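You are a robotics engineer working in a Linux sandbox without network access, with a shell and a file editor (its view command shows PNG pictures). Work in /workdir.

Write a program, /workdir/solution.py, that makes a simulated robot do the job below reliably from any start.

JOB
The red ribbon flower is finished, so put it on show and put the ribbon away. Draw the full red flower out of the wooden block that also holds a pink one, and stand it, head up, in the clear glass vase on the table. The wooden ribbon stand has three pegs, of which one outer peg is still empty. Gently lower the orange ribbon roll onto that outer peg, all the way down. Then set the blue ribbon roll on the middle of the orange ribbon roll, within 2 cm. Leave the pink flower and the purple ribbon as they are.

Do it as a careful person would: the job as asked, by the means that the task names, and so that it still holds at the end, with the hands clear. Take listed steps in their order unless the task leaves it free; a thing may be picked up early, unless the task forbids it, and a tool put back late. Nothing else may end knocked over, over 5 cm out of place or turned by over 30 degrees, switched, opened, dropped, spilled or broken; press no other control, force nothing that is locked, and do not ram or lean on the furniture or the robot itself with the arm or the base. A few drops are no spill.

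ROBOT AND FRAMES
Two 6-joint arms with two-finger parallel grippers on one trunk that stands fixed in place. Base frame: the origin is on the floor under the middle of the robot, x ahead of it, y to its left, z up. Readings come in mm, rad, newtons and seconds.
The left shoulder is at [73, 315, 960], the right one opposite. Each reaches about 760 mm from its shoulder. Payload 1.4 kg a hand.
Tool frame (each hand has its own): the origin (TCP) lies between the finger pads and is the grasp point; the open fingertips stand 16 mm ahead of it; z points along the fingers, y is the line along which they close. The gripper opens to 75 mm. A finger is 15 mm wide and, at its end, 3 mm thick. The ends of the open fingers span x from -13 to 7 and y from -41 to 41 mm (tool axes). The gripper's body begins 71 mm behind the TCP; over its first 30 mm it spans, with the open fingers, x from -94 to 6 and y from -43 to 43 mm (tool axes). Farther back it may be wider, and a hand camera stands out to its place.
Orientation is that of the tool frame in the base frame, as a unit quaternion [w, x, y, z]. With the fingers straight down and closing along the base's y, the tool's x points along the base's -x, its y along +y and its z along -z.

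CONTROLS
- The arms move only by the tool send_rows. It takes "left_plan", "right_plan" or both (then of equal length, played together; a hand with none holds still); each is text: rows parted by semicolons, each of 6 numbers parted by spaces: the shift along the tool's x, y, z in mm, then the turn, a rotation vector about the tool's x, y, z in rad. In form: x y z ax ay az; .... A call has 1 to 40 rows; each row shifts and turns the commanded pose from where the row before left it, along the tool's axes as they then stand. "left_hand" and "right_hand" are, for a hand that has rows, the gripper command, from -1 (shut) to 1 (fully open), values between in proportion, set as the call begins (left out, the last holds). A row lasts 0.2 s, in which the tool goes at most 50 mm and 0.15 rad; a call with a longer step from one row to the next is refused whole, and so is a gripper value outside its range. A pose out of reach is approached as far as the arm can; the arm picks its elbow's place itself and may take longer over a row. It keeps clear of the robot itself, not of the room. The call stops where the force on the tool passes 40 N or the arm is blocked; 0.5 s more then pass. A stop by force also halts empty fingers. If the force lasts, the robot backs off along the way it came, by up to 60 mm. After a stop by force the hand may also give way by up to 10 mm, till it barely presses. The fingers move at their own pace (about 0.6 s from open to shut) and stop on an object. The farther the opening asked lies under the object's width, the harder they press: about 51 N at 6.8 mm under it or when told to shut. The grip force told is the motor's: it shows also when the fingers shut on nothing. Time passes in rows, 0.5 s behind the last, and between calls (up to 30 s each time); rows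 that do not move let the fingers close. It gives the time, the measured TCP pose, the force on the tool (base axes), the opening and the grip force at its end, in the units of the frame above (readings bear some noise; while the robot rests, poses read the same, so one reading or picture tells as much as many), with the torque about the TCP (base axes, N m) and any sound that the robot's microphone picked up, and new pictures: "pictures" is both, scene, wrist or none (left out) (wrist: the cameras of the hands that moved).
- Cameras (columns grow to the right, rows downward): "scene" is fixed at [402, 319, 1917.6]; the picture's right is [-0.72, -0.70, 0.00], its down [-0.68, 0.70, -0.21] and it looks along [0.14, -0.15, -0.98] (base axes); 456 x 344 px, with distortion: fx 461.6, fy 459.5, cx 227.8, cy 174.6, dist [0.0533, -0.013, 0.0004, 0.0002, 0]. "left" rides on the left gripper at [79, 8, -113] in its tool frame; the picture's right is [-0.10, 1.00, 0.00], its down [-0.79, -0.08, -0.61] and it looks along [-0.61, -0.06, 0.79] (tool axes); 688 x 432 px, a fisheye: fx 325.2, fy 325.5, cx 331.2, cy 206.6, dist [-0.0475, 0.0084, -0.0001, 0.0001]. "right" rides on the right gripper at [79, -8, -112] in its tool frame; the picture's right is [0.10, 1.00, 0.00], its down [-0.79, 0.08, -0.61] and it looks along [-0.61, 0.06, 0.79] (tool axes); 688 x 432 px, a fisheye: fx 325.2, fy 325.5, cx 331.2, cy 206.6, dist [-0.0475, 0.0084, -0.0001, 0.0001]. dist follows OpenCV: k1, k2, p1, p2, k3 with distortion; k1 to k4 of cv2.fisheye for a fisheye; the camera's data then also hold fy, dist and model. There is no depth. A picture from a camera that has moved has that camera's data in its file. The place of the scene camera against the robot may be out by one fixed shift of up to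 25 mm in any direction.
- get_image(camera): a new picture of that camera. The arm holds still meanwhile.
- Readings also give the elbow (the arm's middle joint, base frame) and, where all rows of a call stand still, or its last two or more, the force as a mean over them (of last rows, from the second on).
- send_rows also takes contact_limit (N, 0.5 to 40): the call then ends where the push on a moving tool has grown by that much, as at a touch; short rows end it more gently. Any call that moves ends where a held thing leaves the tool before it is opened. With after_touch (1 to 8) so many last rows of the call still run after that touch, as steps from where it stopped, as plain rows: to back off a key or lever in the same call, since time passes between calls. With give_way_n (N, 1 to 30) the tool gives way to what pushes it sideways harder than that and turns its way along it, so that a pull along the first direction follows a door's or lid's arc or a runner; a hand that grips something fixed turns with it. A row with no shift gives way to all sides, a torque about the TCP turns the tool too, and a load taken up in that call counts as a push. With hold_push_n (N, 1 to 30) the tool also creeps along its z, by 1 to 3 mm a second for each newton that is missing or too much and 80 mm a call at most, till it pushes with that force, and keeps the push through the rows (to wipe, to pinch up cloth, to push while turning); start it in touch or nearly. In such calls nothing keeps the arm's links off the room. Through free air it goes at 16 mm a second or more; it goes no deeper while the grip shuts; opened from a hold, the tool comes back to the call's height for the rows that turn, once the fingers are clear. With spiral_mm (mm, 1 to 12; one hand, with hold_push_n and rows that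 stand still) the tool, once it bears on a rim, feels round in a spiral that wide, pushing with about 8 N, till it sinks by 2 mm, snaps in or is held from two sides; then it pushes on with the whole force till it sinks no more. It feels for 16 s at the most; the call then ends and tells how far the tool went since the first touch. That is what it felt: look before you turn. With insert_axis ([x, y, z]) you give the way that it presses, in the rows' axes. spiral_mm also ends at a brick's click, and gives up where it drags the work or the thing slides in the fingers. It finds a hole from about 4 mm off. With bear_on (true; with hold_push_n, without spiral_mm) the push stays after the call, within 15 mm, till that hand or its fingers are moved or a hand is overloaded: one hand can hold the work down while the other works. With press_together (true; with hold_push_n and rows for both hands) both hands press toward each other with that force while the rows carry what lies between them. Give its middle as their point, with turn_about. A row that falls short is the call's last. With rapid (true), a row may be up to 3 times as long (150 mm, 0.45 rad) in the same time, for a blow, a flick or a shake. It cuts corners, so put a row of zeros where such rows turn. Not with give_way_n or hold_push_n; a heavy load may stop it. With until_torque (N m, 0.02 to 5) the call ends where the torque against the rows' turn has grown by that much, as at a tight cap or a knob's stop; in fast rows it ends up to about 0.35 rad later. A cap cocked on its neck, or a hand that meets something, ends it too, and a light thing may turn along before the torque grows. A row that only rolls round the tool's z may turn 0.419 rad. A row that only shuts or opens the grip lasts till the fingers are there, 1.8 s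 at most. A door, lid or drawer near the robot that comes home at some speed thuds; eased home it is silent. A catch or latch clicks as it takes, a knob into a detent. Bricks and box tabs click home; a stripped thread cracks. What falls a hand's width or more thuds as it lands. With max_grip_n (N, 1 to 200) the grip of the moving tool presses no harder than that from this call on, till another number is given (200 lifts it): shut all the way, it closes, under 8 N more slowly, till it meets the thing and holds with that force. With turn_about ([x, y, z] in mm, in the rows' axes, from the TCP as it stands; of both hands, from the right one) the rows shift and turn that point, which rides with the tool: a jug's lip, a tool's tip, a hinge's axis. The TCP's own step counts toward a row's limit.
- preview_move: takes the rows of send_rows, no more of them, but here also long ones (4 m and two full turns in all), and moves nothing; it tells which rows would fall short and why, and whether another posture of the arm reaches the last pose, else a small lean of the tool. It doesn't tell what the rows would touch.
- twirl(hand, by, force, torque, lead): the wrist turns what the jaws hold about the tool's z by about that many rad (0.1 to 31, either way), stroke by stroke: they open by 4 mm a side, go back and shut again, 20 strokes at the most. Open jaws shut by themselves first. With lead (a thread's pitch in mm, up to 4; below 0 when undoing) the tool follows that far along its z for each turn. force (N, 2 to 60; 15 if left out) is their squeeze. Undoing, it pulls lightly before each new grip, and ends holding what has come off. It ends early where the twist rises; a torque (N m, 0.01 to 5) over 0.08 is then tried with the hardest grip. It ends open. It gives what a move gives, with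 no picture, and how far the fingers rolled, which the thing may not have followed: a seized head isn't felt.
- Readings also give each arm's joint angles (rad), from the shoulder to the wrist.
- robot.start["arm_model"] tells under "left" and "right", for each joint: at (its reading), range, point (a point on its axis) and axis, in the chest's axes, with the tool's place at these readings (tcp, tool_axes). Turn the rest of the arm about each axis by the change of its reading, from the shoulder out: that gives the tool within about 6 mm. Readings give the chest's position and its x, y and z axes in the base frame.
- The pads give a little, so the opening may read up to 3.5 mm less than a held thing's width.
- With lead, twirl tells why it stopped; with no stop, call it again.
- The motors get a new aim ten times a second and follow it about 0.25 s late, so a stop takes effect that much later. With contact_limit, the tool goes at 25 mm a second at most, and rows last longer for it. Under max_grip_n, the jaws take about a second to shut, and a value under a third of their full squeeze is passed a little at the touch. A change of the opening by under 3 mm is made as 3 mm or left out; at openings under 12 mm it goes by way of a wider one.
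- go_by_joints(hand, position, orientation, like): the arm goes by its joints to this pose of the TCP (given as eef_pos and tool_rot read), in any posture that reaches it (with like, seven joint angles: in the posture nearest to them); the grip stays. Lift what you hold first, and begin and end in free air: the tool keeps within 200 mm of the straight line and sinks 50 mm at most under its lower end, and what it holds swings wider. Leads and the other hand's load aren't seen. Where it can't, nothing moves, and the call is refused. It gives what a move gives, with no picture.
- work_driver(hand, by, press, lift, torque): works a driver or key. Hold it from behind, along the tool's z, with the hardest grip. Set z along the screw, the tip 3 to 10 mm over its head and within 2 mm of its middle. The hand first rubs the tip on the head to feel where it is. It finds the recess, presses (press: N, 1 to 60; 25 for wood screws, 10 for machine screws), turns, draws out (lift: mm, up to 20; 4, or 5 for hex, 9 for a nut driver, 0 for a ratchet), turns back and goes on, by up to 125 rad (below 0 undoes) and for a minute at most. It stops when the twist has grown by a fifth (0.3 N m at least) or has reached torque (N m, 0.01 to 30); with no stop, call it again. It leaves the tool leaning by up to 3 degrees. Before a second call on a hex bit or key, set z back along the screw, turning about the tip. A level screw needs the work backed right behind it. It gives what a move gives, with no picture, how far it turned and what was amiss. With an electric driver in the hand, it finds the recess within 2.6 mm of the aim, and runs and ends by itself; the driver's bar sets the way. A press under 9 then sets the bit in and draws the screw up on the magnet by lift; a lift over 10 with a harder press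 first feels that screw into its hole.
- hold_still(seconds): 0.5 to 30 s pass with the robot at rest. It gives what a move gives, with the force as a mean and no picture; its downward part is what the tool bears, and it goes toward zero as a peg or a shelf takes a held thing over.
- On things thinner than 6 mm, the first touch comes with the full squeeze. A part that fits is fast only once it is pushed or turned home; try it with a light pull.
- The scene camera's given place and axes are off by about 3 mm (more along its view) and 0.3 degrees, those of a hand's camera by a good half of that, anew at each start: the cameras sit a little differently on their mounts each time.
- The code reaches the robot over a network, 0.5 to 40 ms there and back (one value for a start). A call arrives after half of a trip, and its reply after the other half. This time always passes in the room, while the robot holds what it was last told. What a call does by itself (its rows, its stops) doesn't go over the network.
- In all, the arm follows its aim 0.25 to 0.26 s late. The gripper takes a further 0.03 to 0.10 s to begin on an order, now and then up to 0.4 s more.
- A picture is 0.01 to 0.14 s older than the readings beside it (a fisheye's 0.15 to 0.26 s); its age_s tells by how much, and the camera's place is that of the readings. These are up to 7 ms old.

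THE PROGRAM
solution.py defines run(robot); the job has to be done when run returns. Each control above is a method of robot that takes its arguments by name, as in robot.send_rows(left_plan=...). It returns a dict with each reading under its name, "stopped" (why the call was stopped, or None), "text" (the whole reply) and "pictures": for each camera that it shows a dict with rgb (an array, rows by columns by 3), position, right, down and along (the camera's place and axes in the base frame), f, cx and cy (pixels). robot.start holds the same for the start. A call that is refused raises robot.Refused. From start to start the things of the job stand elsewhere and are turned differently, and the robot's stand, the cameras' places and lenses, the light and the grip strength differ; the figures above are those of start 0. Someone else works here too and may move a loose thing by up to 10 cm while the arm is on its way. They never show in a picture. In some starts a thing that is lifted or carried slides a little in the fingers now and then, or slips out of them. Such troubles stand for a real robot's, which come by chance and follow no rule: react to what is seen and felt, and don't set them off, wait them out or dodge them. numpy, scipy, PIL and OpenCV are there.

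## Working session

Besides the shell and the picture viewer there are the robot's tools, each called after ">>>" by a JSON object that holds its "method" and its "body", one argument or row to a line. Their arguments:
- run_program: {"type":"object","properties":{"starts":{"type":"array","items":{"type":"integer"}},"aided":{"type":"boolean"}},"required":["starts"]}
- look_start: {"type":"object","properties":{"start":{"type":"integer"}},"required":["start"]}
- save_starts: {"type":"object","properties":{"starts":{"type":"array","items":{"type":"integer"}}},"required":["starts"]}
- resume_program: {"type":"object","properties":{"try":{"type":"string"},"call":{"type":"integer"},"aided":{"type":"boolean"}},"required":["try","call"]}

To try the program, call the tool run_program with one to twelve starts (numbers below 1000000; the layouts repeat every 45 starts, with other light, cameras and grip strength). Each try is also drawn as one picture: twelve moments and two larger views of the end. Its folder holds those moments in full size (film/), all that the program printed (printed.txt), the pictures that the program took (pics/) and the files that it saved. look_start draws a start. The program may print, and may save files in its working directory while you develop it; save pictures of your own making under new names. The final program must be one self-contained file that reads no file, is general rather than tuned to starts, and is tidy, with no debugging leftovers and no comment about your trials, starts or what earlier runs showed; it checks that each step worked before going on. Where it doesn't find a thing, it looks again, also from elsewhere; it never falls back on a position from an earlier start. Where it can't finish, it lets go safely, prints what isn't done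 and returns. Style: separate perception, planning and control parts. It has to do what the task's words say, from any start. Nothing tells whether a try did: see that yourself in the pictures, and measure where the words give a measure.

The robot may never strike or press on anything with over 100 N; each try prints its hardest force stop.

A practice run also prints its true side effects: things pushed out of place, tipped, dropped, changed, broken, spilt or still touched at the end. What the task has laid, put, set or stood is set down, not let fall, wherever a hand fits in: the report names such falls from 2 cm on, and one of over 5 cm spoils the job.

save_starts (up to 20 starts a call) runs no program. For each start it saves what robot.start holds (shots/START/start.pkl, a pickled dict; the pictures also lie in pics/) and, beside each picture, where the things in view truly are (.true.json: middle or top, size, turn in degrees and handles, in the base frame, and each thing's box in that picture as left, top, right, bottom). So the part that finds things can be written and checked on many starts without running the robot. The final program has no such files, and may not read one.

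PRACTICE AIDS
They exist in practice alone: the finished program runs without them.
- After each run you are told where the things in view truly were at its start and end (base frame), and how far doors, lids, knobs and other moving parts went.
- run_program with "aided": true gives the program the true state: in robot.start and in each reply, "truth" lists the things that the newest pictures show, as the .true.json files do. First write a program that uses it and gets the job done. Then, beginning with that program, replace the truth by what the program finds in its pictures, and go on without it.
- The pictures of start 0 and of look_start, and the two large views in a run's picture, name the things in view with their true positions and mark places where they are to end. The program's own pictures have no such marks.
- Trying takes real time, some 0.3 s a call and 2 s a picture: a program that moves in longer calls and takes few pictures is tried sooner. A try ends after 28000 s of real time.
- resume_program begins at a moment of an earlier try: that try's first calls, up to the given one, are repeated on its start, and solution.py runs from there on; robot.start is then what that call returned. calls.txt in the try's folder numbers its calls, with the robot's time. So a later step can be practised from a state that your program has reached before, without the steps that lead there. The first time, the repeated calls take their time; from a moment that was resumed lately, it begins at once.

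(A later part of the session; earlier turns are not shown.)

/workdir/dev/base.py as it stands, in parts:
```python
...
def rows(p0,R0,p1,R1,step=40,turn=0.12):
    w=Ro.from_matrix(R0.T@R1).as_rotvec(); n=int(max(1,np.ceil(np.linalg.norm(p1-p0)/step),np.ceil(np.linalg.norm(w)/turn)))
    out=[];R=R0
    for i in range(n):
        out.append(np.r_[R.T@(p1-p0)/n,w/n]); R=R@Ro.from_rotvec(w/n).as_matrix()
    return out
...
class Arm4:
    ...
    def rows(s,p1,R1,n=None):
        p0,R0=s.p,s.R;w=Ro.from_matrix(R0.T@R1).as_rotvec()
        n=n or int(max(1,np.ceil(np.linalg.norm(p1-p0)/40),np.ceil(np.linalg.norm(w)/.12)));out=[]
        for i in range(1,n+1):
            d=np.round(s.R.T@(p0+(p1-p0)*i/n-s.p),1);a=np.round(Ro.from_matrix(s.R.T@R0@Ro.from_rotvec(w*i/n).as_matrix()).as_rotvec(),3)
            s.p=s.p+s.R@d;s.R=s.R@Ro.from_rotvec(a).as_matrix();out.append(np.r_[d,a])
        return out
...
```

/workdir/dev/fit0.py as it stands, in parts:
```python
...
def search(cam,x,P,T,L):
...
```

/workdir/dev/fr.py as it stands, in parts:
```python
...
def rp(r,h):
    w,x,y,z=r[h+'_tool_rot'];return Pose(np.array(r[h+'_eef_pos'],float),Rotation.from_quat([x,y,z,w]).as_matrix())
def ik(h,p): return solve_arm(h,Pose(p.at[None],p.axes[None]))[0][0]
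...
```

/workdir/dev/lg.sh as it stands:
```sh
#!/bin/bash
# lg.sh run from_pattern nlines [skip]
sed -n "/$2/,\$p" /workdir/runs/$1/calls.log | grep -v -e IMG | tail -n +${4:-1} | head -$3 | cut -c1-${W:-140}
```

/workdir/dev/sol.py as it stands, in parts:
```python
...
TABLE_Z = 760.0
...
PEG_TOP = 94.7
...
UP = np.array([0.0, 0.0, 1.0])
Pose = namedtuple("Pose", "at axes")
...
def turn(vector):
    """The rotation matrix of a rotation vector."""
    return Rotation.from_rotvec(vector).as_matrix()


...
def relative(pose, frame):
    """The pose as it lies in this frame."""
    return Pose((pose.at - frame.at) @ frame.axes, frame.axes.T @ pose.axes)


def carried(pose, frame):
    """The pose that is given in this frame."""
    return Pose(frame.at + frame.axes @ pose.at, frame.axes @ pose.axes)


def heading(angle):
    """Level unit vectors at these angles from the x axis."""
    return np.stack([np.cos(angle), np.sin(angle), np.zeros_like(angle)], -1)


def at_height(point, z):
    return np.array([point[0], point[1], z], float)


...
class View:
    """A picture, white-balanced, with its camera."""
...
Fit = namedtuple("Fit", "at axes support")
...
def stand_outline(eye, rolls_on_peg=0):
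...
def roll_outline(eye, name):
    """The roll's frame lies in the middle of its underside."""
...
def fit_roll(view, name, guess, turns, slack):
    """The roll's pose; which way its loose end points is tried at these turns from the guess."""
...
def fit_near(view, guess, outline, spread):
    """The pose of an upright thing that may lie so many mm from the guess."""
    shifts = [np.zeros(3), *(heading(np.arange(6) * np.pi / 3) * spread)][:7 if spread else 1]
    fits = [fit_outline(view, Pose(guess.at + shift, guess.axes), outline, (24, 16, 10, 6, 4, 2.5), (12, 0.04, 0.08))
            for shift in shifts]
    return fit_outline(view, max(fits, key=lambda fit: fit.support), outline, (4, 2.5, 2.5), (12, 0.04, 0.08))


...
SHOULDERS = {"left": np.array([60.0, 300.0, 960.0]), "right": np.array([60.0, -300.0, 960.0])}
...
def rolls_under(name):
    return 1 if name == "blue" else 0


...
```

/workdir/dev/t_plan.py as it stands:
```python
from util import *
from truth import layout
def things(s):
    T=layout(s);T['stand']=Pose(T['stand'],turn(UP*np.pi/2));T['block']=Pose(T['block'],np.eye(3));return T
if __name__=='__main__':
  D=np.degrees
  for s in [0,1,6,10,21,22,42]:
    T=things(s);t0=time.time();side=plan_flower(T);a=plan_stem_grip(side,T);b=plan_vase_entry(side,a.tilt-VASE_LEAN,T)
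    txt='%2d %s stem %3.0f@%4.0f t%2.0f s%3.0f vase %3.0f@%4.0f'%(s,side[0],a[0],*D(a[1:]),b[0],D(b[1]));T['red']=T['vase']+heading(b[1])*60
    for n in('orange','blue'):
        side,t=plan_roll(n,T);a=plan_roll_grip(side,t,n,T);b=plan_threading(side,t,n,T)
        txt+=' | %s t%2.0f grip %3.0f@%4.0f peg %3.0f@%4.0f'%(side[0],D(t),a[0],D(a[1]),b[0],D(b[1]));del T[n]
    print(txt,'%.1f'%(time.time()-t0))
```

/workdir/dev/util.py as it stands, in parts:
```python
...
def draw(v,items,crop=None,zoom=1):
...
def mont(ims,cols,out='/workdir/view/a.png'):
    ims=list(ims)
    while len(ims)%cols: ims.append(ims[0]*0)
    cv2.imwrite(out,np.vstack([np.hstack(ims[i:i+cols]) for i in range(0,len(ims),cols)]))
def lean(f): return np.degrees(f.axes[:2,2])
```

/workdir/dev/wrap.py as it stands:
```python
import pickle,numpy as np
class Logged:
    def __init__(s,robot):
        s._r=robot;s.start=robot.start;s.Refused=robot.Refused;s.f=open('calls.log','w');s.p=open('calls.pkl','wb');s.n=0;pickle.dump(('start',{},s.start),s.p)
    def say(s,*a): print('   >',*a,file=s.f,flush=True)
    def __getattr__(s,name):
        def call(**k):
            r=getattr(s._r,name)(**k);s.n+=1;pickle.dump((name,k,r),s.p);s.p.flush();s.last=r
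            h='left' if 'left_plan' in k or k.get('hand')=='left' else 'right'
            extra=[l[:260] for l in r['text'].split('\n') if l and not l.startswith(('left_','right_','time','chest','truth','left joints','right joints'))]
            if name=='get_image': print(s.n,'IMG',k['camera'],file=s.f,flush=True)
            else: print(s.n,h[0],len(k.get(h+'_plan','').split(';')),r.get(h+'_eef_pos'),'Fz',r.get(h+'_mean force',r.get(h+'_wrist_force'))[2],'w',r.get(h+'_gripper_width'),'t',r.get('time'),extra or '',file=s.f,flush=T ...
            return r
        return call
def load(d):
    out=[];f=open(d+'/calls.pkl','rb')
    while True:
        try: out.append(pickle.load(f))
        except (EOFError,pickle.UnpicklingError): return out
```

View /workdir/view/b.png

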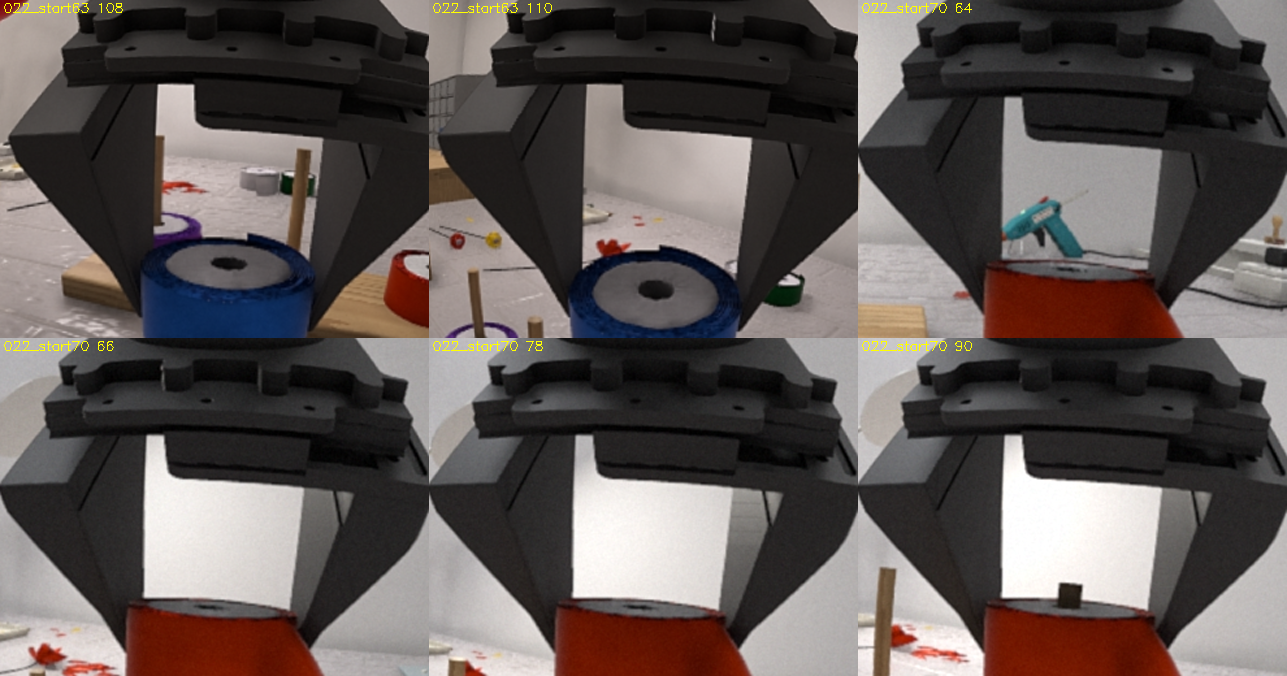

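View /workdir/view/a.png

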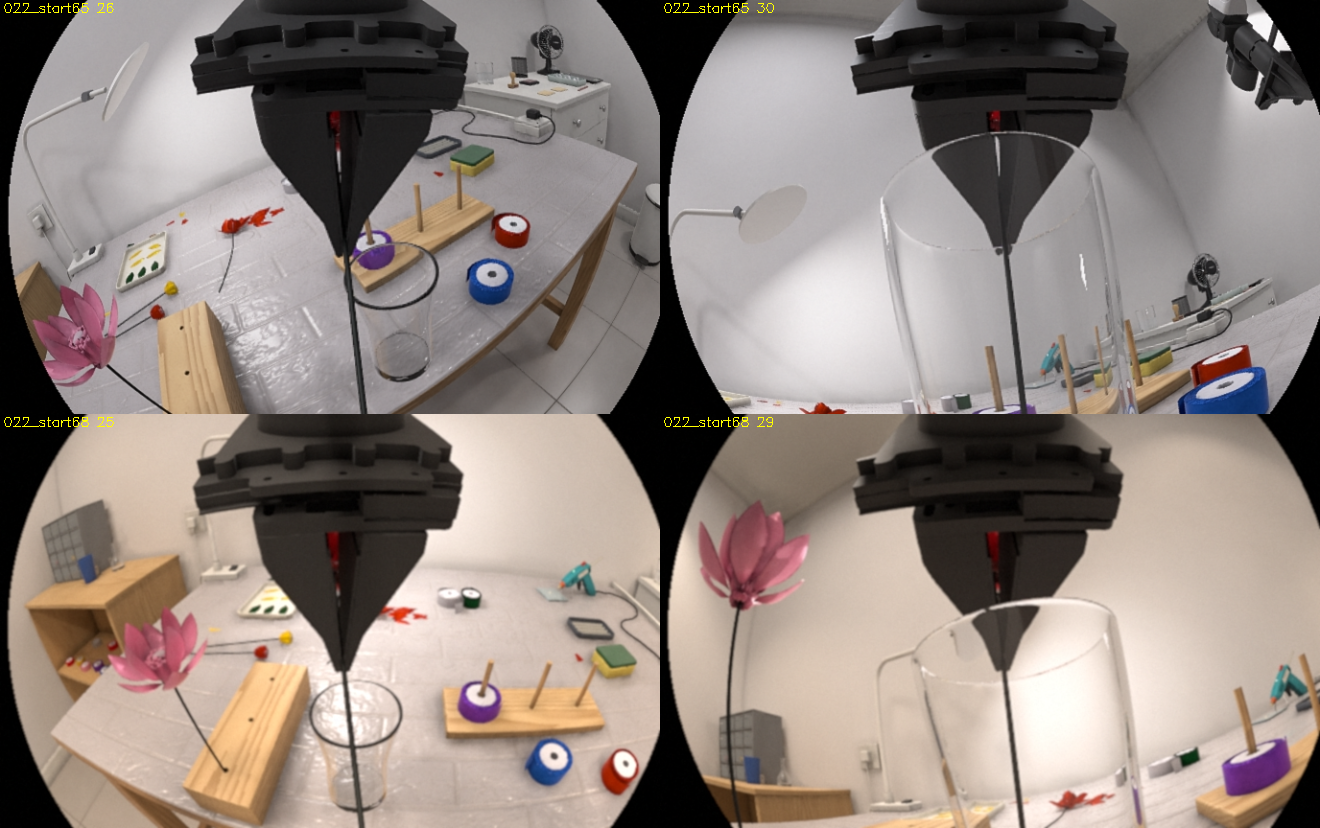

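```bash
cd /workdir; W=150 dev/lg.sh 022_start65 draw_flower 22; cat dev/fr.py | head -30; for s in 60 61 62 63 64 65 66 67 68 69 70; do echo $s; sed -n '/draw_flower/,/locate_stand/p' runs/022_start$s/calls.log | grep -e fit_near -e find_glass| cut -c5-100; done
```

```text
   > == draw_flower
6 l 21 [483.9, 319.1, 895.4] Fz -0.2 w 75.2 t 17.6 
   > fit_near at [511.1 192.1 763.4] lean [-6.9 -1.6] yaw -1 sup 0.93
   > find_stem (array([568. , 185.7, 819.7]), array([563.5, 183.5, 932.7]))
8 l 4 [535.1, 252.1, 863.6] Fz 0.4 w 75.2 t 20.0 
   > fit_near at [495.5 186.6 766.7] lean [-0.5 -0.4] yaw -2 sup 0.96
   > find_stem (array([567.3, 183.1, 822.5]), array([562.3, 181.8, 935.5]))
10 l 5 [536.5, 252.4, 863.4] Fz 0.51 w 50.0 t 22.2 
11 l 6 [535.6, 252.2, 900.3] Fz 2.7 w 50.0 t 23.9 
   > find_stem (array([553.2, 177.3, 821.8]), array([545.7, 175. , 934.7]))
   > find_stem (array([551.5, 176.4, 821.7]), array([546.6, 175.2, 934.7]))
13 l 5 [535.3, 212.8, 892.7] Fz 1.0 w 50.0 t 26.4 
14 l 2 [536.3, 209.3, 891.8] Fz 0.8 w 50.0 t 27.3 
   > find_stem (array([553.6, 177.3, 821.8]), array([549. , 176.2, 934.8]))
   > find_stem (array([553.9, 177.4, 821.8]), array([548.9, 176.1, 934.8]))
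16 l 3 [546.9, 190.2, 897.6] Fz 2.5 w 50.0 t 30.6 
17 l 2 [548.0, 190.3, 890.7] Fz 2.2 w 50.0 t 31.5 
18 l 2 [549.0, 190.3, 891.8] Fz 0.1 w 50.0 t 32.5 
   > find_stem (array([555.2, 177.9, 821.9]), array([550.3, 176.7, 934.9]))
   > find_stem (array([555.4, 178. , 821.9]), array([550.2, 176.6, 934.9]))
20 l 2 [554.1, 180.8, 893.4] Fz 0.6 w 50.0 t 34.0 
21 l 5 [555.0, 180.9, 894.4] Fz 1.25 w 1.2 t 36.0 
import sys; sys.path.insert(0,'/workdir/dev')
from util import *
from wrap import load
def rp(r,h):
    w,x,y,z=r[h+'_tool_rot'];return Pose(np.array(r[h+'_eef_pos'],float),Rotation.from_quat([x,y,z,w]).as_matrix())
def ik(h,p): return solve_arm(h,Pose(p.at[None],p.axes[None]))[0][0]
def track(run):
    C=load('/workdir/runs/'+run);cmd={h:rp(C[0][2],h) for h in SHOULDERS};last={h:C[0][2] for h in SHOULDERS};out=[];bad={h:False for h in SHOULDERS}
    for n,(name,k,r) in enumerate(C):
        if name!='send_rows': continue
        h='left' if 'left_plan' in k else 'right';c0=c=cmd[h]
        for row in k[h+'_plan'].split(';'):
            v=np.array(row.split(),float);c=Pose(c.at+c.axes@v[:3],c.axes@turn(v[3:]))
        cmd[h]=c
        if r['stopped'] or 'out of reach' in r['text']: bad[h]=True
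        if not bad[h]: out.append((n,h,ik(h,c0),ik(h,c),ik(h,rp(last[h],h)),ik(h,rp(r,h)),r[h+'_gripper_width'],np.delete(r[h+'_joint angles'],2)))
        last[h]=r
    return out
if __name__=='__main__':
    np.set_printoptions(precision=0,suppress=True,linewidth=200,formatter={'float':lambda x:'%5.0f'%x})
    for n,h,c0,c1,q0,q1,w,J in track(sys.argv[1])[int(sys.argv[2]):int(sys.argv[3])]:
        print('%3d'%n,h[0],'dcmd',(c1-c0)*1e3,'dq',(q1-q0)*1e3,'lag',(c1-q1)*1e3,w)
60
 fit_near at [491.1 277.7 756.4] lean [ 3.3 -0.1] yaw 0 sup 1.00
 fit_near at [497.5 277.9 758.4] lean [ 0.2 -0. ] yaw 1 sup 0.94
 fit_near at [554.5 168.4 890.6] lean [-2.5 -4.2] yaw -0 sup 0.86
 find_glass [552.7 158.5 891.5]
61
 fit_near at [441.8 320.2 756.4] lean [2.7 0.9] yaw -1 sup 1.00
 fit_near at [447.3 324.8 757.3] lean [-0.2 -0.1] yaw 0 sup 0.93
 fit_near at [426.4 236.2 883.4] lean [ 0.5 -2.7] yaw 0 sup 0.83
 find_glass [432.6 235.2 888.5]
62
 fit_near at [447.6 333.5 757.2] lean [-0.6 -0.4] yaw -0 sup 0.98
 fit_near at [444.7 332.1 756.1] lean [ 0.2 -0. ] yaw 0 sup 0.94
 fit_near at [471.8 208.4 885.6] lean [-2.2  1. ] yaw 0 sup 0.91
 find_glass [472.1 209.7 891.5]
63
 fit_near at [498.5 279.4 765.8] lean [1.4 1.6] yaw 2 sup 0.98
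 fit_near at [496.9 280.7 764.2] lean [0.6 0. ] yaw 2 sup 0.98
 fit_near at [434.7  75.8 888.4] lean [-0.5  1.5] yaw 0 sup 0.86
 find_glass [437.1  76.6 897.5]
64
 fit_near at [495.  282.9 762.1] lean [2.4 1.9] yaw 2 sup 1.00
 fit_near at [498.1 286.2 758.8] lean [ 0.2 -0. ] yaw 2 sup 0.99
 fit_near at [549.5 157.8 884.4] lean [-0.5 -0.5] yaw -0 sup 0.88
 find_glass [558.5 154.5 887. ]
65
 fit_near at [511.1 192.1 763.4] lean [-6.9 -1.6] yaw -1 sup 0.93
 fit_near at [495.5 186.6 766.7] lean [-0.5 -0.4] yaw -2 sup 0.96
 fit_near at [428.4 -68.7 911.8] lean [-2.9 11.2] yaw 0 sup 0.79
 find_glass None
66
 fit_near at [395.8 277.  764.6] lean [ 1.6 -1. ] yaw 2 sup 0.84
 fit_near at [404.4 271.8 758.8] lean [-0.4  1.3] yaw 1 sup 0.80
 fit_near at [338.4 144.9 902.8] lean [ 5.6 -6.4] yaw 1 sup 0.37
 fit_near at [358.3 160.4 880.2] lean [1.5 2.1] yaw -0 sup 0.78
 find_glass [367.9 172.7 884. ]
67
 fit_near at [396.  288.9 751.8] lean [-0.4 -2.2] yaw -1 sup 1.00
 fit_near at [392.2 281.2 754.2] lean [0.5 0.2] yaw -1 sup 0.91
 fit_near at [399.4 179.9 894.3] lean [-6.   0.3] yaw 0 sup 0.90
 find_glass [388.3 180.  899. ]
68
 fit_near at [489.6 286.5 750.2] lean [ 2.1 -2. ] yaw 1 sup 1.00
 fit_near at [493.7 278.2 755.6] lean [0.1 0. ] yaw 1 sup 0.73
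 fit_near at [473.2 149.  897.6] lean [-7.3 -1. ] yaw -0 sup 0.89
 find_glass [456.7 140.9 903.5]
69
 fit_near at [548.1 224.2 758.3] lean [1.9 0.4] yaw -0 sup 1.00
 fit_near at [551.7 226.  758.7] lean [-0.1  0.4] yaw 0 sup 0.95
 fit_near at [550.7 130.4 882.9] lean [ 1.6 -1.8] yaw 0 sup 0.70
 find_glass [560.3 127.5 887. ]
70
 fit_near at [601.2 282.  766.8] lean [0.4 1.4] yaw 1 sup 1.00
 fit_near at [597.6 283.9 765.3] lean [0.4 0.1] yaw 1 sup 0.98
 fit_near at [527.3 101.3 891.1] lean [-1.   2.4] yaw 0 sup 0.91
 find_glass [525.7 101.4 899. ]
```

```bash
cd /workdir; cat dev/je.py; echo ------; cat dev/truth.py; python3 - <<'E'
import pickle
s=pickle.load(open('/workdir/shots/0/start.pkl','rb'))
print(s['arm_model']['left'])
E
```

```text
import sys; sys.path.insert(0,'/workdir/dev')
from util import *
from wrap import load
from fr import rp,ik
from t_plan import things
def errs(run,every=1,maxn=400):
    s=int(run.split('start')[1]);T=things(s%45);C=load('/workdir/runs/'+run);last=C[0][2];out=[];tw={h:np.eye(3) for h in SHOULDERS};seen={}
    for n,(name,k,r) in enumerate(C[:maxn]):
        if name=='send_rows': last=r
        if name!='get_image' or k['camera']=='scene': continue
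        h=k['camera'];read=rp(last,h)
        if h in seen and np.linalg.norm(seen[h].at-read.at)<25 and np.linalg.norm(seen[h].axes-read.axes)<0.1: continue
        seen[h]=read
        v=View(r['pictures'][h]);cam=relative(Pose(v.origin,v.axes),read);P=Pose(read.at,read.axes@tw[h]);v.origin,v.axes=carried(cam,P)
        best=None
        for nm,o,tn in (('stand',stand_outline,'ribbon stand'),('block',block_outline,'flower stand')):
            tt=[t for t in r['truth'] if t['name']==tn]
            if tt and level_distance(tt[0]['centre'],T[nm].at)>1.1: continue
            pts=T[nm].at+np.array([[x,y,10] for x in(-100,0,100) for y in (-40,40)])@T[nm].axes.T
            if v.inside(v.project(pts)).sum()<4 or np.linalg.norm(T[nm].at-v.origin)>480: continue
            f=fit_near(v,T[nm],o,15)
            if f.support>0.65 and (best is None or f.support>best[0].support): best=f,nm
        if best is None: continue
        f,nm=best;true=carried(relative(P,Pose(f.at,f.axes)),T[nm]);tw[h]=read.axes.T@true.axes
        out.append((n,h,nm,f.support,read,true))
    return out
if __name__=='__main__':
    from multiprocessing import Pool
    runs=sys.argv[1:];res=dict(zip(runs,Pool(2).map(errs,runs)));pickle.dump(res,open('/workdir/dev/je.pkl','wb'))
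    np.set_printoptions(formatter={'float':lambda x:'%5.1f'%x})
    for run,out in res.items():
        print(run)
        for n,h,nm,sup,read,true in out[:9]: print('%3d'%n,h[0],nm[0],'q',ik(h,read),'dq',np.degrees(ik(h,true)-ik(h,read)),'dp',true.at-read.at)
------
import json,numpy as np
def layout(s):
    T=json.load(open(f'/workdir/shots/{s}/pics/000_scene.true.json'))['things'];o={}
    for t in T:
        if t['name']=='ribbon roll' and t['centre'][2]<780: o['orange' if t['size'][0]==54 else 'blue']=np.r_[t['centre'][:2],760.]
        if 'vase' in t['name']: o['vase']=np.r_[t['centre'][:2],760.]
        if 'peg' in t['name']: p=np.r_[t['top'][:2],760.]
    o.update(stand=p+[0,85,0],purple=p+[0,170,0],red=p+[-9,445,0],pink=p+[-159,445,0],block=p+[-80,445,0]);return o
{'at': [-0.86725, 0.44279, 0.0, 1.61583, 1.07006, 1.58022, -0.86341], 'range': [[-2.58309, 3.01942], [-1.53589, 2.05949], [0.0, 0.0], [0.03491, 3.05433], [-1.53589, 1.53589], [0.03491, 3.10669], [-2.05949, 2.05949]], 'point': [[60.0, 300.0, -40.9], [73.0, 315.2, 0.0], [73.0, 315.2, 0.0], [146.1, 401.5, 238.5], [304.3, 588.0, 176.7], [330.5, 618.8, 103.2], [305.0, 589.3, 67.4]], 'axis': [[0.0, 0.0, -1.0], [-0.7625, 0.6469, 0.0], [0.0, 0.0, 0.0], [-0.7625, 0.6469, 0.0], [-0.7625, 0.6469, 0.0], [0.6469, 0.7625, 0.0127], [-0.0011, -0.0158, 0.9999]], 'slides': [False, False, False, False, False, False, False], 'tcp': [261.1, 591.2, -63.7], 'tool_axes': [[-1.0, -0.0038, -0.0012], [-0.0039, 0.9999, 0.0158], [0.0011, 0.0158, -0.9999]]}
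```

```bash
cd /workdir; time OMP_NUM_THREADS=1 python3 dev/je.py $(ls runs | grep -e ^022 -e ^020 | grep -v 71) > /tmp/je.txt; python3 - <<'E'
import sys; sys.path.insert(0,'/workdir/dev')
from util import *
from fr import ik
res=pickle.load(open('dev/je.pkl','rb'))
np.set_printoptions(formatter={'float':lambda x:'%5.1f'%x})
M=[];S=[]
for run,out in res.items():
    for h in SHOULDERS:
        d=np.array([np.degrees(ik(h,t)-ik(h,r)) for n,hh,nm,s,r,t in out if hh==h])
        if len(d)>2:
            d=np.c_[d,d[:,1:4].sum(1)];m=np.median(d,0);sd=np.median(abs(d-m),0)*1.48;M.append(m);S.append(sd);print(run[4:],h[0],len(d),m,sd)
print(np.mean(M,0),np.std(M,0),np.median(S,0))
E
```

```text
start10 r 3 [  0.3  -3.2   5.7  -5.0   0.5   2.2  -2.4] [  0.0   1.0   1.8   0.9   0.1   0.1   0.1]
start21 r 11 [  1.0  -2.4   1.9  -2.5  -2.5   2.0  -2.9] [  0.5   0.6   1.0   0.7   0.3   0.2   0.6]
start26 r 6 [ -0.0   2.2  -4.1   3.7  -0.2  -1.7   1.7] [  0.3   1.4   2.2   0.8   0.4   0.3   0.3]
start3 r 10 [  0.8   0.2   0.2  -0.5  -1.4  -2.1  -0.1] [  0.1   0.2   0.2   0.4   0.1   0.1   0.1]
start5 l 3 [ -0.3  -0.1  -0.8  -0.0   0.4  -1.4  -1.0] [  0.0   0.5   0.5   0.5   0.0   0.2   0.5]
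start5 r 7 [  0.1   1.8  -2.6   3.7  -0.0   0.9   2.9] [  0.1   0.2   0.7   0.3   0.2   0.3   0.2]
start60 l 3 [  0.5  -1.1   2.0  -1.7  -1.6   2.3  -0.7] [  0.0   0.6   0.5   0.0   0.0   0.4   0.1]
start60 r 9 [  0.9   1.5  -2.1   1.2  -1.8  -2.3   0.7] [  0.2   0.0   0.2   0.2   0.1   0.2   0.0]
start61 l 3 [  0.6  -1.2   1.2  -1.0  -0.7   1.2  -1.5] [  0.9   1.6   0.8   0.9   0.3   1.2   0.2]
start61 r 10 [ -0.5  -1.5   1.3  -0.2   0.9  -1.6  -0.4] [  0.2   0.2   0.4   0.5   0.2   0.3   0.2]
start62 l 3 [ -0.6   1.0  -2.8   1.9  -0.1  -0.5   0.2] [  0.0   1.3   2.2   1.1   0.1   0.2   1.0]
start62 r 11 [ -0.4  -1.1   1.2   0.2   1.1  -1.6   0.3] [  0.1   0.3   0.3   0.4   0.2   0.3   0.2]
start63 l 3 [ -0.6  -0.0   0.2  -0.7   1.0   2.2  -0.5] [  0.1   1.0   1.6   0.4   0.2   0.3   0.2]
start63 r 9 [ -0.1  -1.4   2.3  -1.4   0.8   3.8  -0.5] [  0.1   0.3   0.5   0.2   0.2   0.1   0.3]
start64 l 3 [ -1.2  -1.3   1.7  -2.3   0.5   1.4  -1.9] [  0.0   0.7   0.9   0.7   0.1   0.7   0.5]
start64 r 11 [  0.4   0.4  -0.6   1.5  -1.2  -2.0   1.4] [  0.1   0.2   0.4   0.5   0.2   0.2   0.2]
start65 l 3 [ -0.7   4.8  -5.7   5.2   0.4  -3.1   4.7] [  0.9   0.4   2.2   0.2   0.0   1.9   1.6]
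start66 r 14 [  0.9  -2.9   3.1  -3.0  -2.4   2.2  -2.7] [  0.4   0.4   0.9   0.5   0.8   0.5   0.6]
start67 l 4 [  0.6   0.8  -1.6   1.4  -1.7   0.2   0.9] [  1.0   0.6   2.3   1.4   0.3   1.8   0.5]
start67 r 11 [  0.3  -1.7   1.8  -1.9  -0.5   1.4  -1.8] [  0.1   0.3   0.2   0.5   0.1   0.2   0.2]
start68 l 3 [  0.4   2.0  -3.2   2.9  -2.4   4.1   2.0] [  0.3   1.9   4.6   2.6   0.1   1.3   0.2]
start68 r 11 [ -0.4   0.7  -1.4   2.1   0.6  -1.2   1.5] [  0.1   0.5   1.0   0.5   0.1   0.2   0.2]
start69 l 3 [  0.3  -2.0   3.3  -2.5   0.1   0.8  -1.2] [  0.7   0.4   0.5   0.7   0.6   0.5   0.2]
start69 r 4 [  0.6   1.9  -2.4   3.1  -2.0  -1.2   2.5] [  0.3   0.3   1.2   1.6   0.1   0.1   0.5]
start70 l 3 [ -0.8  -0.1   1.0  -1.6   1.1   0.6  -0.6] [  0.0   1.1   1.7   0.4   0.1   0.2   0.2]
start70 r 7 [ -0.6   2.9  -4.5   5.3   1.2  -1.7   3.6] [  0.1   1.0   1.9   1.6   0.1   0.1   0.5]
[  0.1   0.0  -0.2   0.3  -0.4   0.2   0.2] [  0.6   1.9   2.7   2.6   1.2   2.0   1.9] [  0.1   0.5   0.9   0.5   0.1   0.3   0.2]
real	2m43.025s
user	4m33.898s
sys	0m15.467s
```

```bash
cd /workdir; sed -n '/come_over/,$p' runs/022_start69/calls.log | grep -e " M h" -e == -e reach -e TROUBLE -e plan_roll| cut -c5-112 | awk 'NR<=48'; grep plan_roll runs/022_start69/calls.log; for s in 60 61 62 63 64 66 67 68 69 70; do echo $s $(grep -c line_up runs/022_start$s/calls.log) $(grep -c " M h" runs/022_start$s/calls.log); done
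```

```text
 == come_over_peg
 M h 22.1 shift [-5.  2.] by [-0.6  0.7] lag [ 1.5 -1.5  7.7] held [12.6  0.9 15.7]
 == line_up (0, 0)
 M h 5.4 shift [ 2.  -5.1] by [-0.5  0.4] lag [0.2 1.1 6.8] held [13.1  1.  15.1]
 M h 8.7 shift [ 0.1 -0.1] by [-0.3  0.6] lag [0.8 1.3 9.3] held [13.7  1.  14.9]
 == slide_down (0, 0)
 M h 1.3 shift [-0.4 -0.4] by [-0.3  0.6] lag [0.5 1.  8.2] held [13.2  1.  15.5]
 M h 1.0 shift [-1.  -0.4] by [-0.4  1.2] lag [ 2.7  1.5 13.6] held [13.1  0.9 15.2]
 M h 1.0 shift [-1.1 -0.3] by [-0.6  2. ] lag [ 7.2  2.  19.8] held [13.4  1.1 14.7]
 == lift_off
 M h 10.1 shift [9.7 0.7] by [-0.4 -0.9] lag [-2.8  1.3 -5.3] held [13.4  1.1 15.1]
 == line_up (0, 0)
 M h 19.8 shift [-2.5 -0.9] by [-0.4  0.4] lag [0.1 1.8 8. ] held [13.1  0.8 15.2]
 M h 6.3 shift [-0.2  1.1] by [-0.3  0.4] lag [0.4 0.9 8.2] held [13.2  0.9 14.7]
 M h 6.1 shift [-0.4 -1.1] by [-0.3  0.5] lag [0.4 1.9 8.7] held [13.2  0.7 15.2]
 M h 6.2 shift [-0.   0.9] by [-0.3  0.5] lag [0.2 0.8 8.8] held [13.1  0.8 15.2]
 == slide_down (0, 0)
 M h 0.8 shift [0.1 1.2] by [-0.4  0.5] lag [0.5 0.4 9.2] held [13.3  1.1 15. ]
 M h 0.9 shift [-1.   0.8] by [-0.4  1.4] lag [ 2.8  0.9 15. ] held [12.7  0.6 15.3]
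 M h 1.2 shift [-1.2  0.8] by [-0.7  2.8] lag [ 8.4  0.5 21.2] held [13.1  1.2 15.4]
 == lift_off
 M h 11.1 shift [3.4 1. ] by [-0.3 -0.4] lag [-1.5  0.8 -3.1] held [13.2  0.6 15. ]
 == line_up (1.3, 0)
 M h 16.2 shift [-2.2 -3.4] by [-0.4  0.3] lag [-0.1  1.9  7.3] held [13.2  0.9 15.3]
 M h 6.9 shift [-1.1 -1.7] by [-0.4  0.6] lag [-0.2  2.6  7.9] held [13.   0.7 14.7]
 M h 7.2 shift [-1.3  1.1] by [-0.3  0.5] lag [0.2 0.9 8.8] held [13.2  0.8 14.9]
 M h 5.2 shift [-1.  -0.3] by [-0.3  0.4] lag [0.  1.2 8. ] held [13.3  0.6 14.8]
 == slide_down (1.3, 0)
 M h 0.9 shift [-1.7 -0.4] by [-0.4  0.5] lag [0.7 0.9 9.9] held [13.3  1.  14.9]
 M h 1.0 shift [-2.4 -0.5] by [-0.5  1.6] lag [ 5.   0.9 15.9] held [13.3  1.  14.9]
 M h 1.2 shift [-2.9 -0.8] by [-0.8  3.1] lag [10.7  1.6 21.8] held [13.2  0.9 15. ]
 == lift_off
 M h 5.7 shift [8.  0.9] by [-0.2 -0.9] lag [-2.4 -0.2 -7.7] held [13.4  1.  14.7]
 == line_up (-1.3, 0)
 M h 21.6 shift [-1.4 -1.1] by [-0.3  0.5] lag [-0.2  1.3  7.8] held [13.5  1.  15. ]
 M h 6.3 shift [0.7 0.3] by [-0.1  0.5] lag [-0.1  1.6  7.6] held [13.1  1.1 14.9]
 == slide_down (-1.3, 0)
 M h 2.2 shift [0.2 0.5] by [-0.1  0.6] lag [0.7 1.3 9.6] held [13.6  1.1 14.8]
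 M h 1.0 shift [-0.7  0.3] by [-0.4  1.6] lag [ 4.7  1.7 14.5] held [13.2  1.  15.3]
 M h 1.3 shift [-0.6  0.3] by [-0.8  2.5] lag [ 8.5  2.  20.3] held [13.4  1.  14.8]
 == lift_off
 M h 10.8 shift [5.4 0.7] by [-0.5 -0.6] lag [-2.   1.6 -3.7] held [12.8  0.8 15.6]
 == line_up (0, 1.3)
 M h 15.3 shift [ 1.2 -0.5] by [-0.3 -0.1] lag [-1.2  1.2  5.2] held [13.6  1.  14.7]
 M h 8.6 shift [-0.4 -1. ] by [-0.2  0.4] lag [-0.7  1.1  7.4] held [13.3  0.7 15. ]
 M h 4.0 shift [ 1.4 -1.2] by [-0.1  0.1] lag [-1.3  1.   5.7] held [12.9  0.8 15.1]
 == slide_down (0, 1.3)
 M h 1.9 shift [-1.  -1.4] by [-0.2  0.6] lag [0.7 1.7 9.5] held [13.4  1.  15.1]
   > plan_roll ('right', np.float64(0.6632251157578453))
   > plan_roll ('right', np.float64(0.7330382858376184))
60 2 27
61 2 25
62 2 28
63 1 11
64 2 27
66 2 27
67 2 22
68 2 24
69 10 92
70 1 12
```

```bash
cd /workdir; cat > dev/bias.py <<'E'
"""measured shift against the true one, in the tool's level axes"""
import sys,re; sys.path.insert(0,'/workdir/dev')
from util import *
from wrap import load
from fr import rp
for run in sys.argv[1:]:
    C=load('/workdir/runs/'+run);n=0;off=(0,0);name=None;rows={}
    for l in open(f'/workdir/runs/{run}/calls.log'):
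        if l[0].isdigit(): n=int(l.split()[0])
        if '== pick_roll' in l: name=l.split()[-1]
        if ' M h' in l:
            h=float(l.split()[3]);sh=np.array(re.search(r'shift \[(.*?)\]',l)[1].split(),float);T=C[n][2]['truth']
            peg=[t for t in T if 'peg' in t['name']];st=[t for t in T if t['name']=='ribbon stand'];roll=[t for t in T if t['name']=='ribbon roll' and t['centre'][2]>800]
            if not roll or not(peg or st): continue
            roll=max(roll,key=lambda t:t['centre'][2])
            if peg: p=np.array(peg[0]['top'][:2])
            else: p=np.array(st[0]['centre'][:2])+heading(np.radians(st[0]['turn_deg'] if 'turn_deg' in st[0] else st[0]['turn']))[:2]*85
            P=rp(C[n-1][2],C[n][1]['camera']);left=P.axes[:2,1];ahead=np.array([left[1],-left[0]])
            d=(p-np.array(roll['centre'][:2]))-sh
            rows.setdefault(name,[]).append([h,d@ahead,d@left,roll['centre'][2]-12.3-TABLE_Z-PEG_TOP-h])
    for name,r in rows.items():
        r=np.array(r);a=r[(r[:,0]>-3)&(r[:,0]<12)];b=r[r[:,0]<-8]
        print(run,name,'top',len(a),a[:,1:].mean(0).round(1) if len(a) else '','sd',a[:,1:].std(0).round(1) if len(a) else '','below',b[:,1:].mean(0).round(1) if len(b) else '')
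E
python3 - <<'E'
import sys; sys.path.insert(0,'/workdir/dev')
from wrap import load
C=load('/workdir/runs/022_start69')
for n in range(70,90):
    if C[n][0]=='get_image':
        print([t for t in C[n][2]['truth'] if 'stand' in t['name'] or 'roll' in t['name']]);break
E
sed -n '/come_over/,$p' runs/022_start69/calls.log | grep -e " M h" -e == -e reach -e TROUBLE -e plan_roll| cut -c5-112 | awk 'NR>48' | grep -A4 -e slide_down | cut -c1-70
```

```text
[{'name': 'ribbon roll', 'centre': [628.0, -214.0, 877.0], 'size': [54.0, 54.0, 25.0], 'yaw': 115.0, 'tilt': 1, 'foot_top_z': [864.0, 890.0]}, {'name': 'third ribbon stand peg', 'top': [635.0, -215.0, 776.0], 'size': [64.0, 64.0], 'yaw': -89.0}, {'name': 'ribbon roll', 'centre': [464.0, -71.0, 772.0], 'size': [57.0, 57.0, 25.0], 'yaw': -132.0, 'tilt': 0, 'foot_top_z': [760.0, 785.0]}, {'name': 'ribbon stand', 'centre': [634.0, -130.0, 807.0], 'size': [260.0, 85.0, 95.0], 'yaw': -89.0, 'tilt': 0, 'foot_top_z': [760.0, 855.0]}, {'name': 'ribbon roll', 'centre': [632.0, -45.0, 788.0], 'size': [57.0, 57.0, 25.0], 'yaw': -172.0, 'tilt': 0, 'foot_top_z': [776.0, 801.0]}]
 == slide_down (0, -1.3)
 M h 1.3 shift [-2.4  1.7] by [-0.3  0.5] lag [1.  0.5 7.4] held [13.3
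 M h 1.2 shift [-2.7  1.6] by [-0.3  1.3] lag [ 4.9  1.  12.9] held [1
 M h 1.2 shift [-2.7  1.6] by [-0.4  2.3] lag [ 7.2  1.2 18.6] held [1
 == lift_off
--
 == slide_down (2.6, 0)
 M h 2.9 shift [-2.5 -1.6] by [-0.1  0.3] lag [-0.3  1.5  7. ] held [1
 M h 0.9 shift [-3.8 -1.7] by [-0.1  0.9] lag [ 2.4  1.6 11.2] held [1
 M h 1.1 shift [-3.9 -1.7] by [-0.3  2.1] lag [ 6.8  2.4 17.4] held [1
 == lift_off
--
 == slide_down (-2.6, 0)
 M h -0.6 shift [2.5 2.1] by [0.1 0. ] lag [-0.3  0.8  6.2] held [13.3
 M h -3.5 shift [1.  2.1] by [0.  0.2] lag [0.9 0.7 9. ] held [13.2  0
 M h -12.1 shift [2.  2.3] by [0.1 0.1] lag [0.6 0.1 6.3] held [13.5  
 M h -24.5 shift [2.5 2.1] by [-0.  0.] lag [-0.1  0.1  6.4] held [13.
--
 == slide_down (0, 0)
 M h 0.7 shift [-0.4 -0.8] by [0.1 0.3] lag [-0.6  1.8  4.9] held [12.
 M h 1.2 shift [-2.6 -0.5] by [-0.3  1.5] lag [ 3.1  1.4 10.6] held [1
 M h 1.2 shift [-2.8 -0.5] by [-0.5  2.2] lag [ 6.5  2.1 16.6] held [1
 == lift_off
--
 == slide_down (0, 0)
 M h 2.4 shift [0.4 0.1] by [-0.1  0.4] lag [-1.2  1.8  4.6] held [12.
 M h -3.0 shift [0.6 0.7] by [ 0.1 -0. ] lag [-0.9  1.1  5.7] held [12
 M h -10.6 shift [ 0.5 -0.1] by [0.  0.1] lag [0.2 0.6 5.3] held [11.8
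 M h -22.6 shift [-0.  -0.2] by [-0.1  0.2] lag [1.3 0.4 4.5] held [12
```

```bash
cd /workdir; sed -i "s/st\[0\]\['turn_deg'\] if 'turn_deg' in st\[0\] else st\[0\]\['turn'\]/st[0]['yaw']/" dev/bias.py; python3 dev/bias.py 022_start6{0,1,2,3,4,6,7,8,9} 022_start70 020_start{3,5,10,21,26}; cat dev/q3.py; grep -n -B3 -A3 "M h 1.3 shift \[-0.4 -0.4" runs/022_start69/calls.log | cut -c1-100
```

```text
022_start60 orange top 4 [-0.1 -0.3 -0. ] sd [0.1 0.4 0.2] below [-0.4 -0.3  0. ]
022_start60 blue top 4 [-0.1  0.3 -0.2] sd [0.3 0.1 0.2] below [-0.7 -0.  -0.1]
022_start61 orange top 3 [ 0.  -0.2  0.1] sd [0.4 0.1 0.5] below [ 0.2 -0.4 -0. ]
022_start61 blue top 3 [ 0.6 -0.7 -0.7] sd [0.  0.3 0.1] below [ 0.  -0.5 -0.5]
022_start62 orange top 6 [-0.6 -0.2 -0.2] sd [0.3 0.2 0.3] below [-1.   0.1  0. ]
022_start62 blue top 4 [ 0.1 -0.5 -0.3] sd [0.1 0.4 0.2] below [ 0.2 -0.1 -0.4]
022_start63 orange top 2 [-0.4 -0.   0.4] sd [0.1 0.1 0.2] below [-0.3  0.1  0. ]
022_start64 orange top 4 [-0.5  0.1  0.1] sd [0.3 0.3 0.3] below [-0.2  0.4  0.2]
022_start64 blue top 3 [ 0.1  0.5 -0.6] sd [0.4 0.1 0.8] below [ 0.4  0.6 -0.1]
022_start66 orange top 4 [-1.6 -0.4 -0.5] sd [1.1 0.2 0.5] below [-0.8 -0.2 -0.1]
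022_start66 blue top 3 [-0.1  0.2 -0.1] sd [0.1 0.3 0.2] below [-0.3  0.1 -0.1]
022_start67 orange top 3 [-0.1 -0.5  0.2] sd [0.3 0.1 0. ] below [ 0.  -0.6  0.2]
022_start67 blue top 3 [ 0.3 -0.2 -0.5] sd [0.2 0.3 0. ] below [0.2 0.1 0.2]
022_start68 orange top 4 [ 0.5 -0.3  0.2] sd [0.3 0.3 0.3] below [ 0.5 -0.2  0.1]
022_start68 blue top 2 [ 0.2  0.4 -0.2] sd [0.2 0.5 0. ] below [ 0.2  0.6 -0.6]
022_start69 orange top 45 [-2.  -0.2 -0.3] sd [0.6 0.4 0.3] below [-2.   0.2 -0.3]
022_start69 blue top 15 [-0.9  0.1 -0.5] sd [0.4 0.5 0.5] below [-1.4 -0.2 -0.1]
022_start70 orange top 9 [1.3 0.5 1.9] sd [1.2 0.5 1.3] below [0.5 0.7 1.6]
020_start3 orange top 185 [0.9 0.2 0.3] sd [0.4 0.4 0.4] below [ 1.1 -0.   0.5]
020_start5 orange top 31 [-1.1  0.2 -0.2] sd [0.5 0.3 0.5] below [-0.7  0.2  0.1]
020_start5 blue top 6 [-0.6  0.7 -0.2] sd [0.2 0.3 0.3] below [-0.2  0.6 -0.7]
020_start10 orange top 212 [0.1 0.1 0.2] sd [0.5 0.4 0.4] below [ 0.1 -0.1  0.2]
020_start21 orange top 13 [ 0.5 -0.2  0. ] sd [0.3 0.3 0.3] below [ 0.9 -0.  -0.2]
020_start21 blue top 6 [ 0.5 -0.6 -0. ] sd [0.2 0.2 0.4] below [ 0.1 -0.4 -0.3]
020_start26 orange top 93 [0.2 0.1 0.2] sd [0.4 0.4 0.4] below [0.4 0.2 0. ]
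import sys; sys.path.insert(0,'/workdir/dev')
from util import *
from wrap import load
from fr import rp,ik
for run in sys.argv[1:]:
    C=load('/workdir/runs/'+run);t=''
    first=[n for n,c in enumerate(C) if c[0]=='get_image' and c[1]['camera']!='scene'][0];h=C[first][1]['camera']
    grip=[n for n,c in enumerate(C) if c[0]=='send_rows' and c[1].get(h+'_hand')==-1][0]
    for n in (first-1,grip):
        p=rp(C[n][2],h);t+=' | %s az %.0f tilt %.0f q %s'%(p.at.round(),np.degrees(np.arctan2(*p.axes[1::-1,2])),np.degrees(np.arccos(-p.axes[2,2])),ik(h,p).round(1))
    print(run,t)
107-65 IMG right
108-   > fit_near at [ 631.8 -129.5  769. ] lean [-0.1 -0. ] yaw 89 sup 0.78
109-   > fit_roll at [ 631.1 -214.1  865. ] lean [-0.6 -0.3] yaw 125 sup 0.59
110:   > M h 1.3 shift [-0.4 -0.4] by [-0.3  0.6] lag [0.5 1.  8.2] held [13.2  1.  15.5]
111-66 r 4 [634.0, -214.3, 884.7] Fz 3.3 w 53.0 t 118.0 
112-67 IMG right
113-   > fit_near at [ 633.  -129.2  768.9] lean [-0.1  0. ] yaw 90 sup 0.80
```

```bash
cd /workdir; cat > dev/ov.py <<'E'
"""overlay of the logged roll fit"""
import sys,re; sys.path.insert(0,'/workdir/dev')
from util import *
from wrap import load
from fr import rp
from t_plan import things
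def held_cases(run):
    C=load('/workdir/runs/'+run);n=0;out=[];name=None
    for l in open(f'/workdir/runs/{run}/calls.log'):
        if l[0].isdigit(): n=int(l.split()[0])
        if '== pick_roll' in l: name=l.split()[-1]
        if 'fit_roll' in l: yaw=float(re.search(r'yaw (\S+)',l)[1])
        if ' M h' in l:
            held=np.array(re.search(r'held \[(.*?)\]',l)[1].split(),float);out.append((n,name,held,yaw,float(l.split()[3])))
    return C,out
def refit(C,case):
    n,name,held,yaw,h=case;cam=C[n][1]['camera'];v=View(C[n][2]['pictures'][cam]);P=rp(C[n-1][2],cam)
    st=[t for t in C[n][2]['truth'] if t['name']=='ribbon stand'][0]
    S=Pose(at_height(st['centre'],TABLE_Z),turn(UP*np.radians(st['yaw']+180)))
    f=fit_near(v,S,lambda e:stand_outline(e,rolls_under(name)),12)
    v.origin,v.axes=carried(relative(Pose(v.origin,v.axes),f),S);P=carried(relative(P,f),S);f=Fit(*S,f.support)
    r=fit_roll(v,name,Pose(P.at+P.axes@held,turn(UP*np.radians(yaw))),(0,),(3,0.06))
    return v,P,f,r
if __name__=='__main__':
    ims=[]
    for run,ks in eval(sys.argv[1]):
        C,cases=held_cases(run)
        for k in ks:
            v,P,f,r=refit(C,cases[k]);name=cases[k][1]
            print(run,cases[k][0],name,'roll',r.at,lean(r),r.support,'stand',f.support,[t['centre'] for t in C[cases[k][0]][2]['truth'] if t['name']=='ribbon roll' and t['centre'][2]>800])
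            ims.append(draw(v,[(r,lambda e:roll_outline(e,name)),(f,lambda e:stand_outline(e,rolls_under(name)))],(r.at+UP*0,220),3))
    mont(ims,2)
E
python3 dev/ov.py "[('022_start69',[2,20]),('022_start66',[2]),('020_start3',[5])]"
```

```text
022_start69 63 orange roll [ 629.92 -214.89  863.4 ] [-0.65 -0.25] 0.6153846153846154 stand 0.8079710144927537 [[632.0, -214.0, 875.0]]
022_start69 99 orange roll [ 642.36 -213.46  855.75] [-1.64 -0.53] 0.6217948717948718 stand 0.7769784172661871 [[644.0, -213.0, 868.0]]
022_start66 61 orange roll [ 480.53 -164.3   860.86] [-0.27  0.56] 0.5705128205128205 stand 0.8204225352112676 [[480.0, -164.0, 872.0]]
020_start3 67 orange roll [ 628.49 -214.72  855.  ] [0.62 0.91] 0.6538461538461539 stand 0.8281786941580757 [[628.0, -215.0, 868.0]]
```

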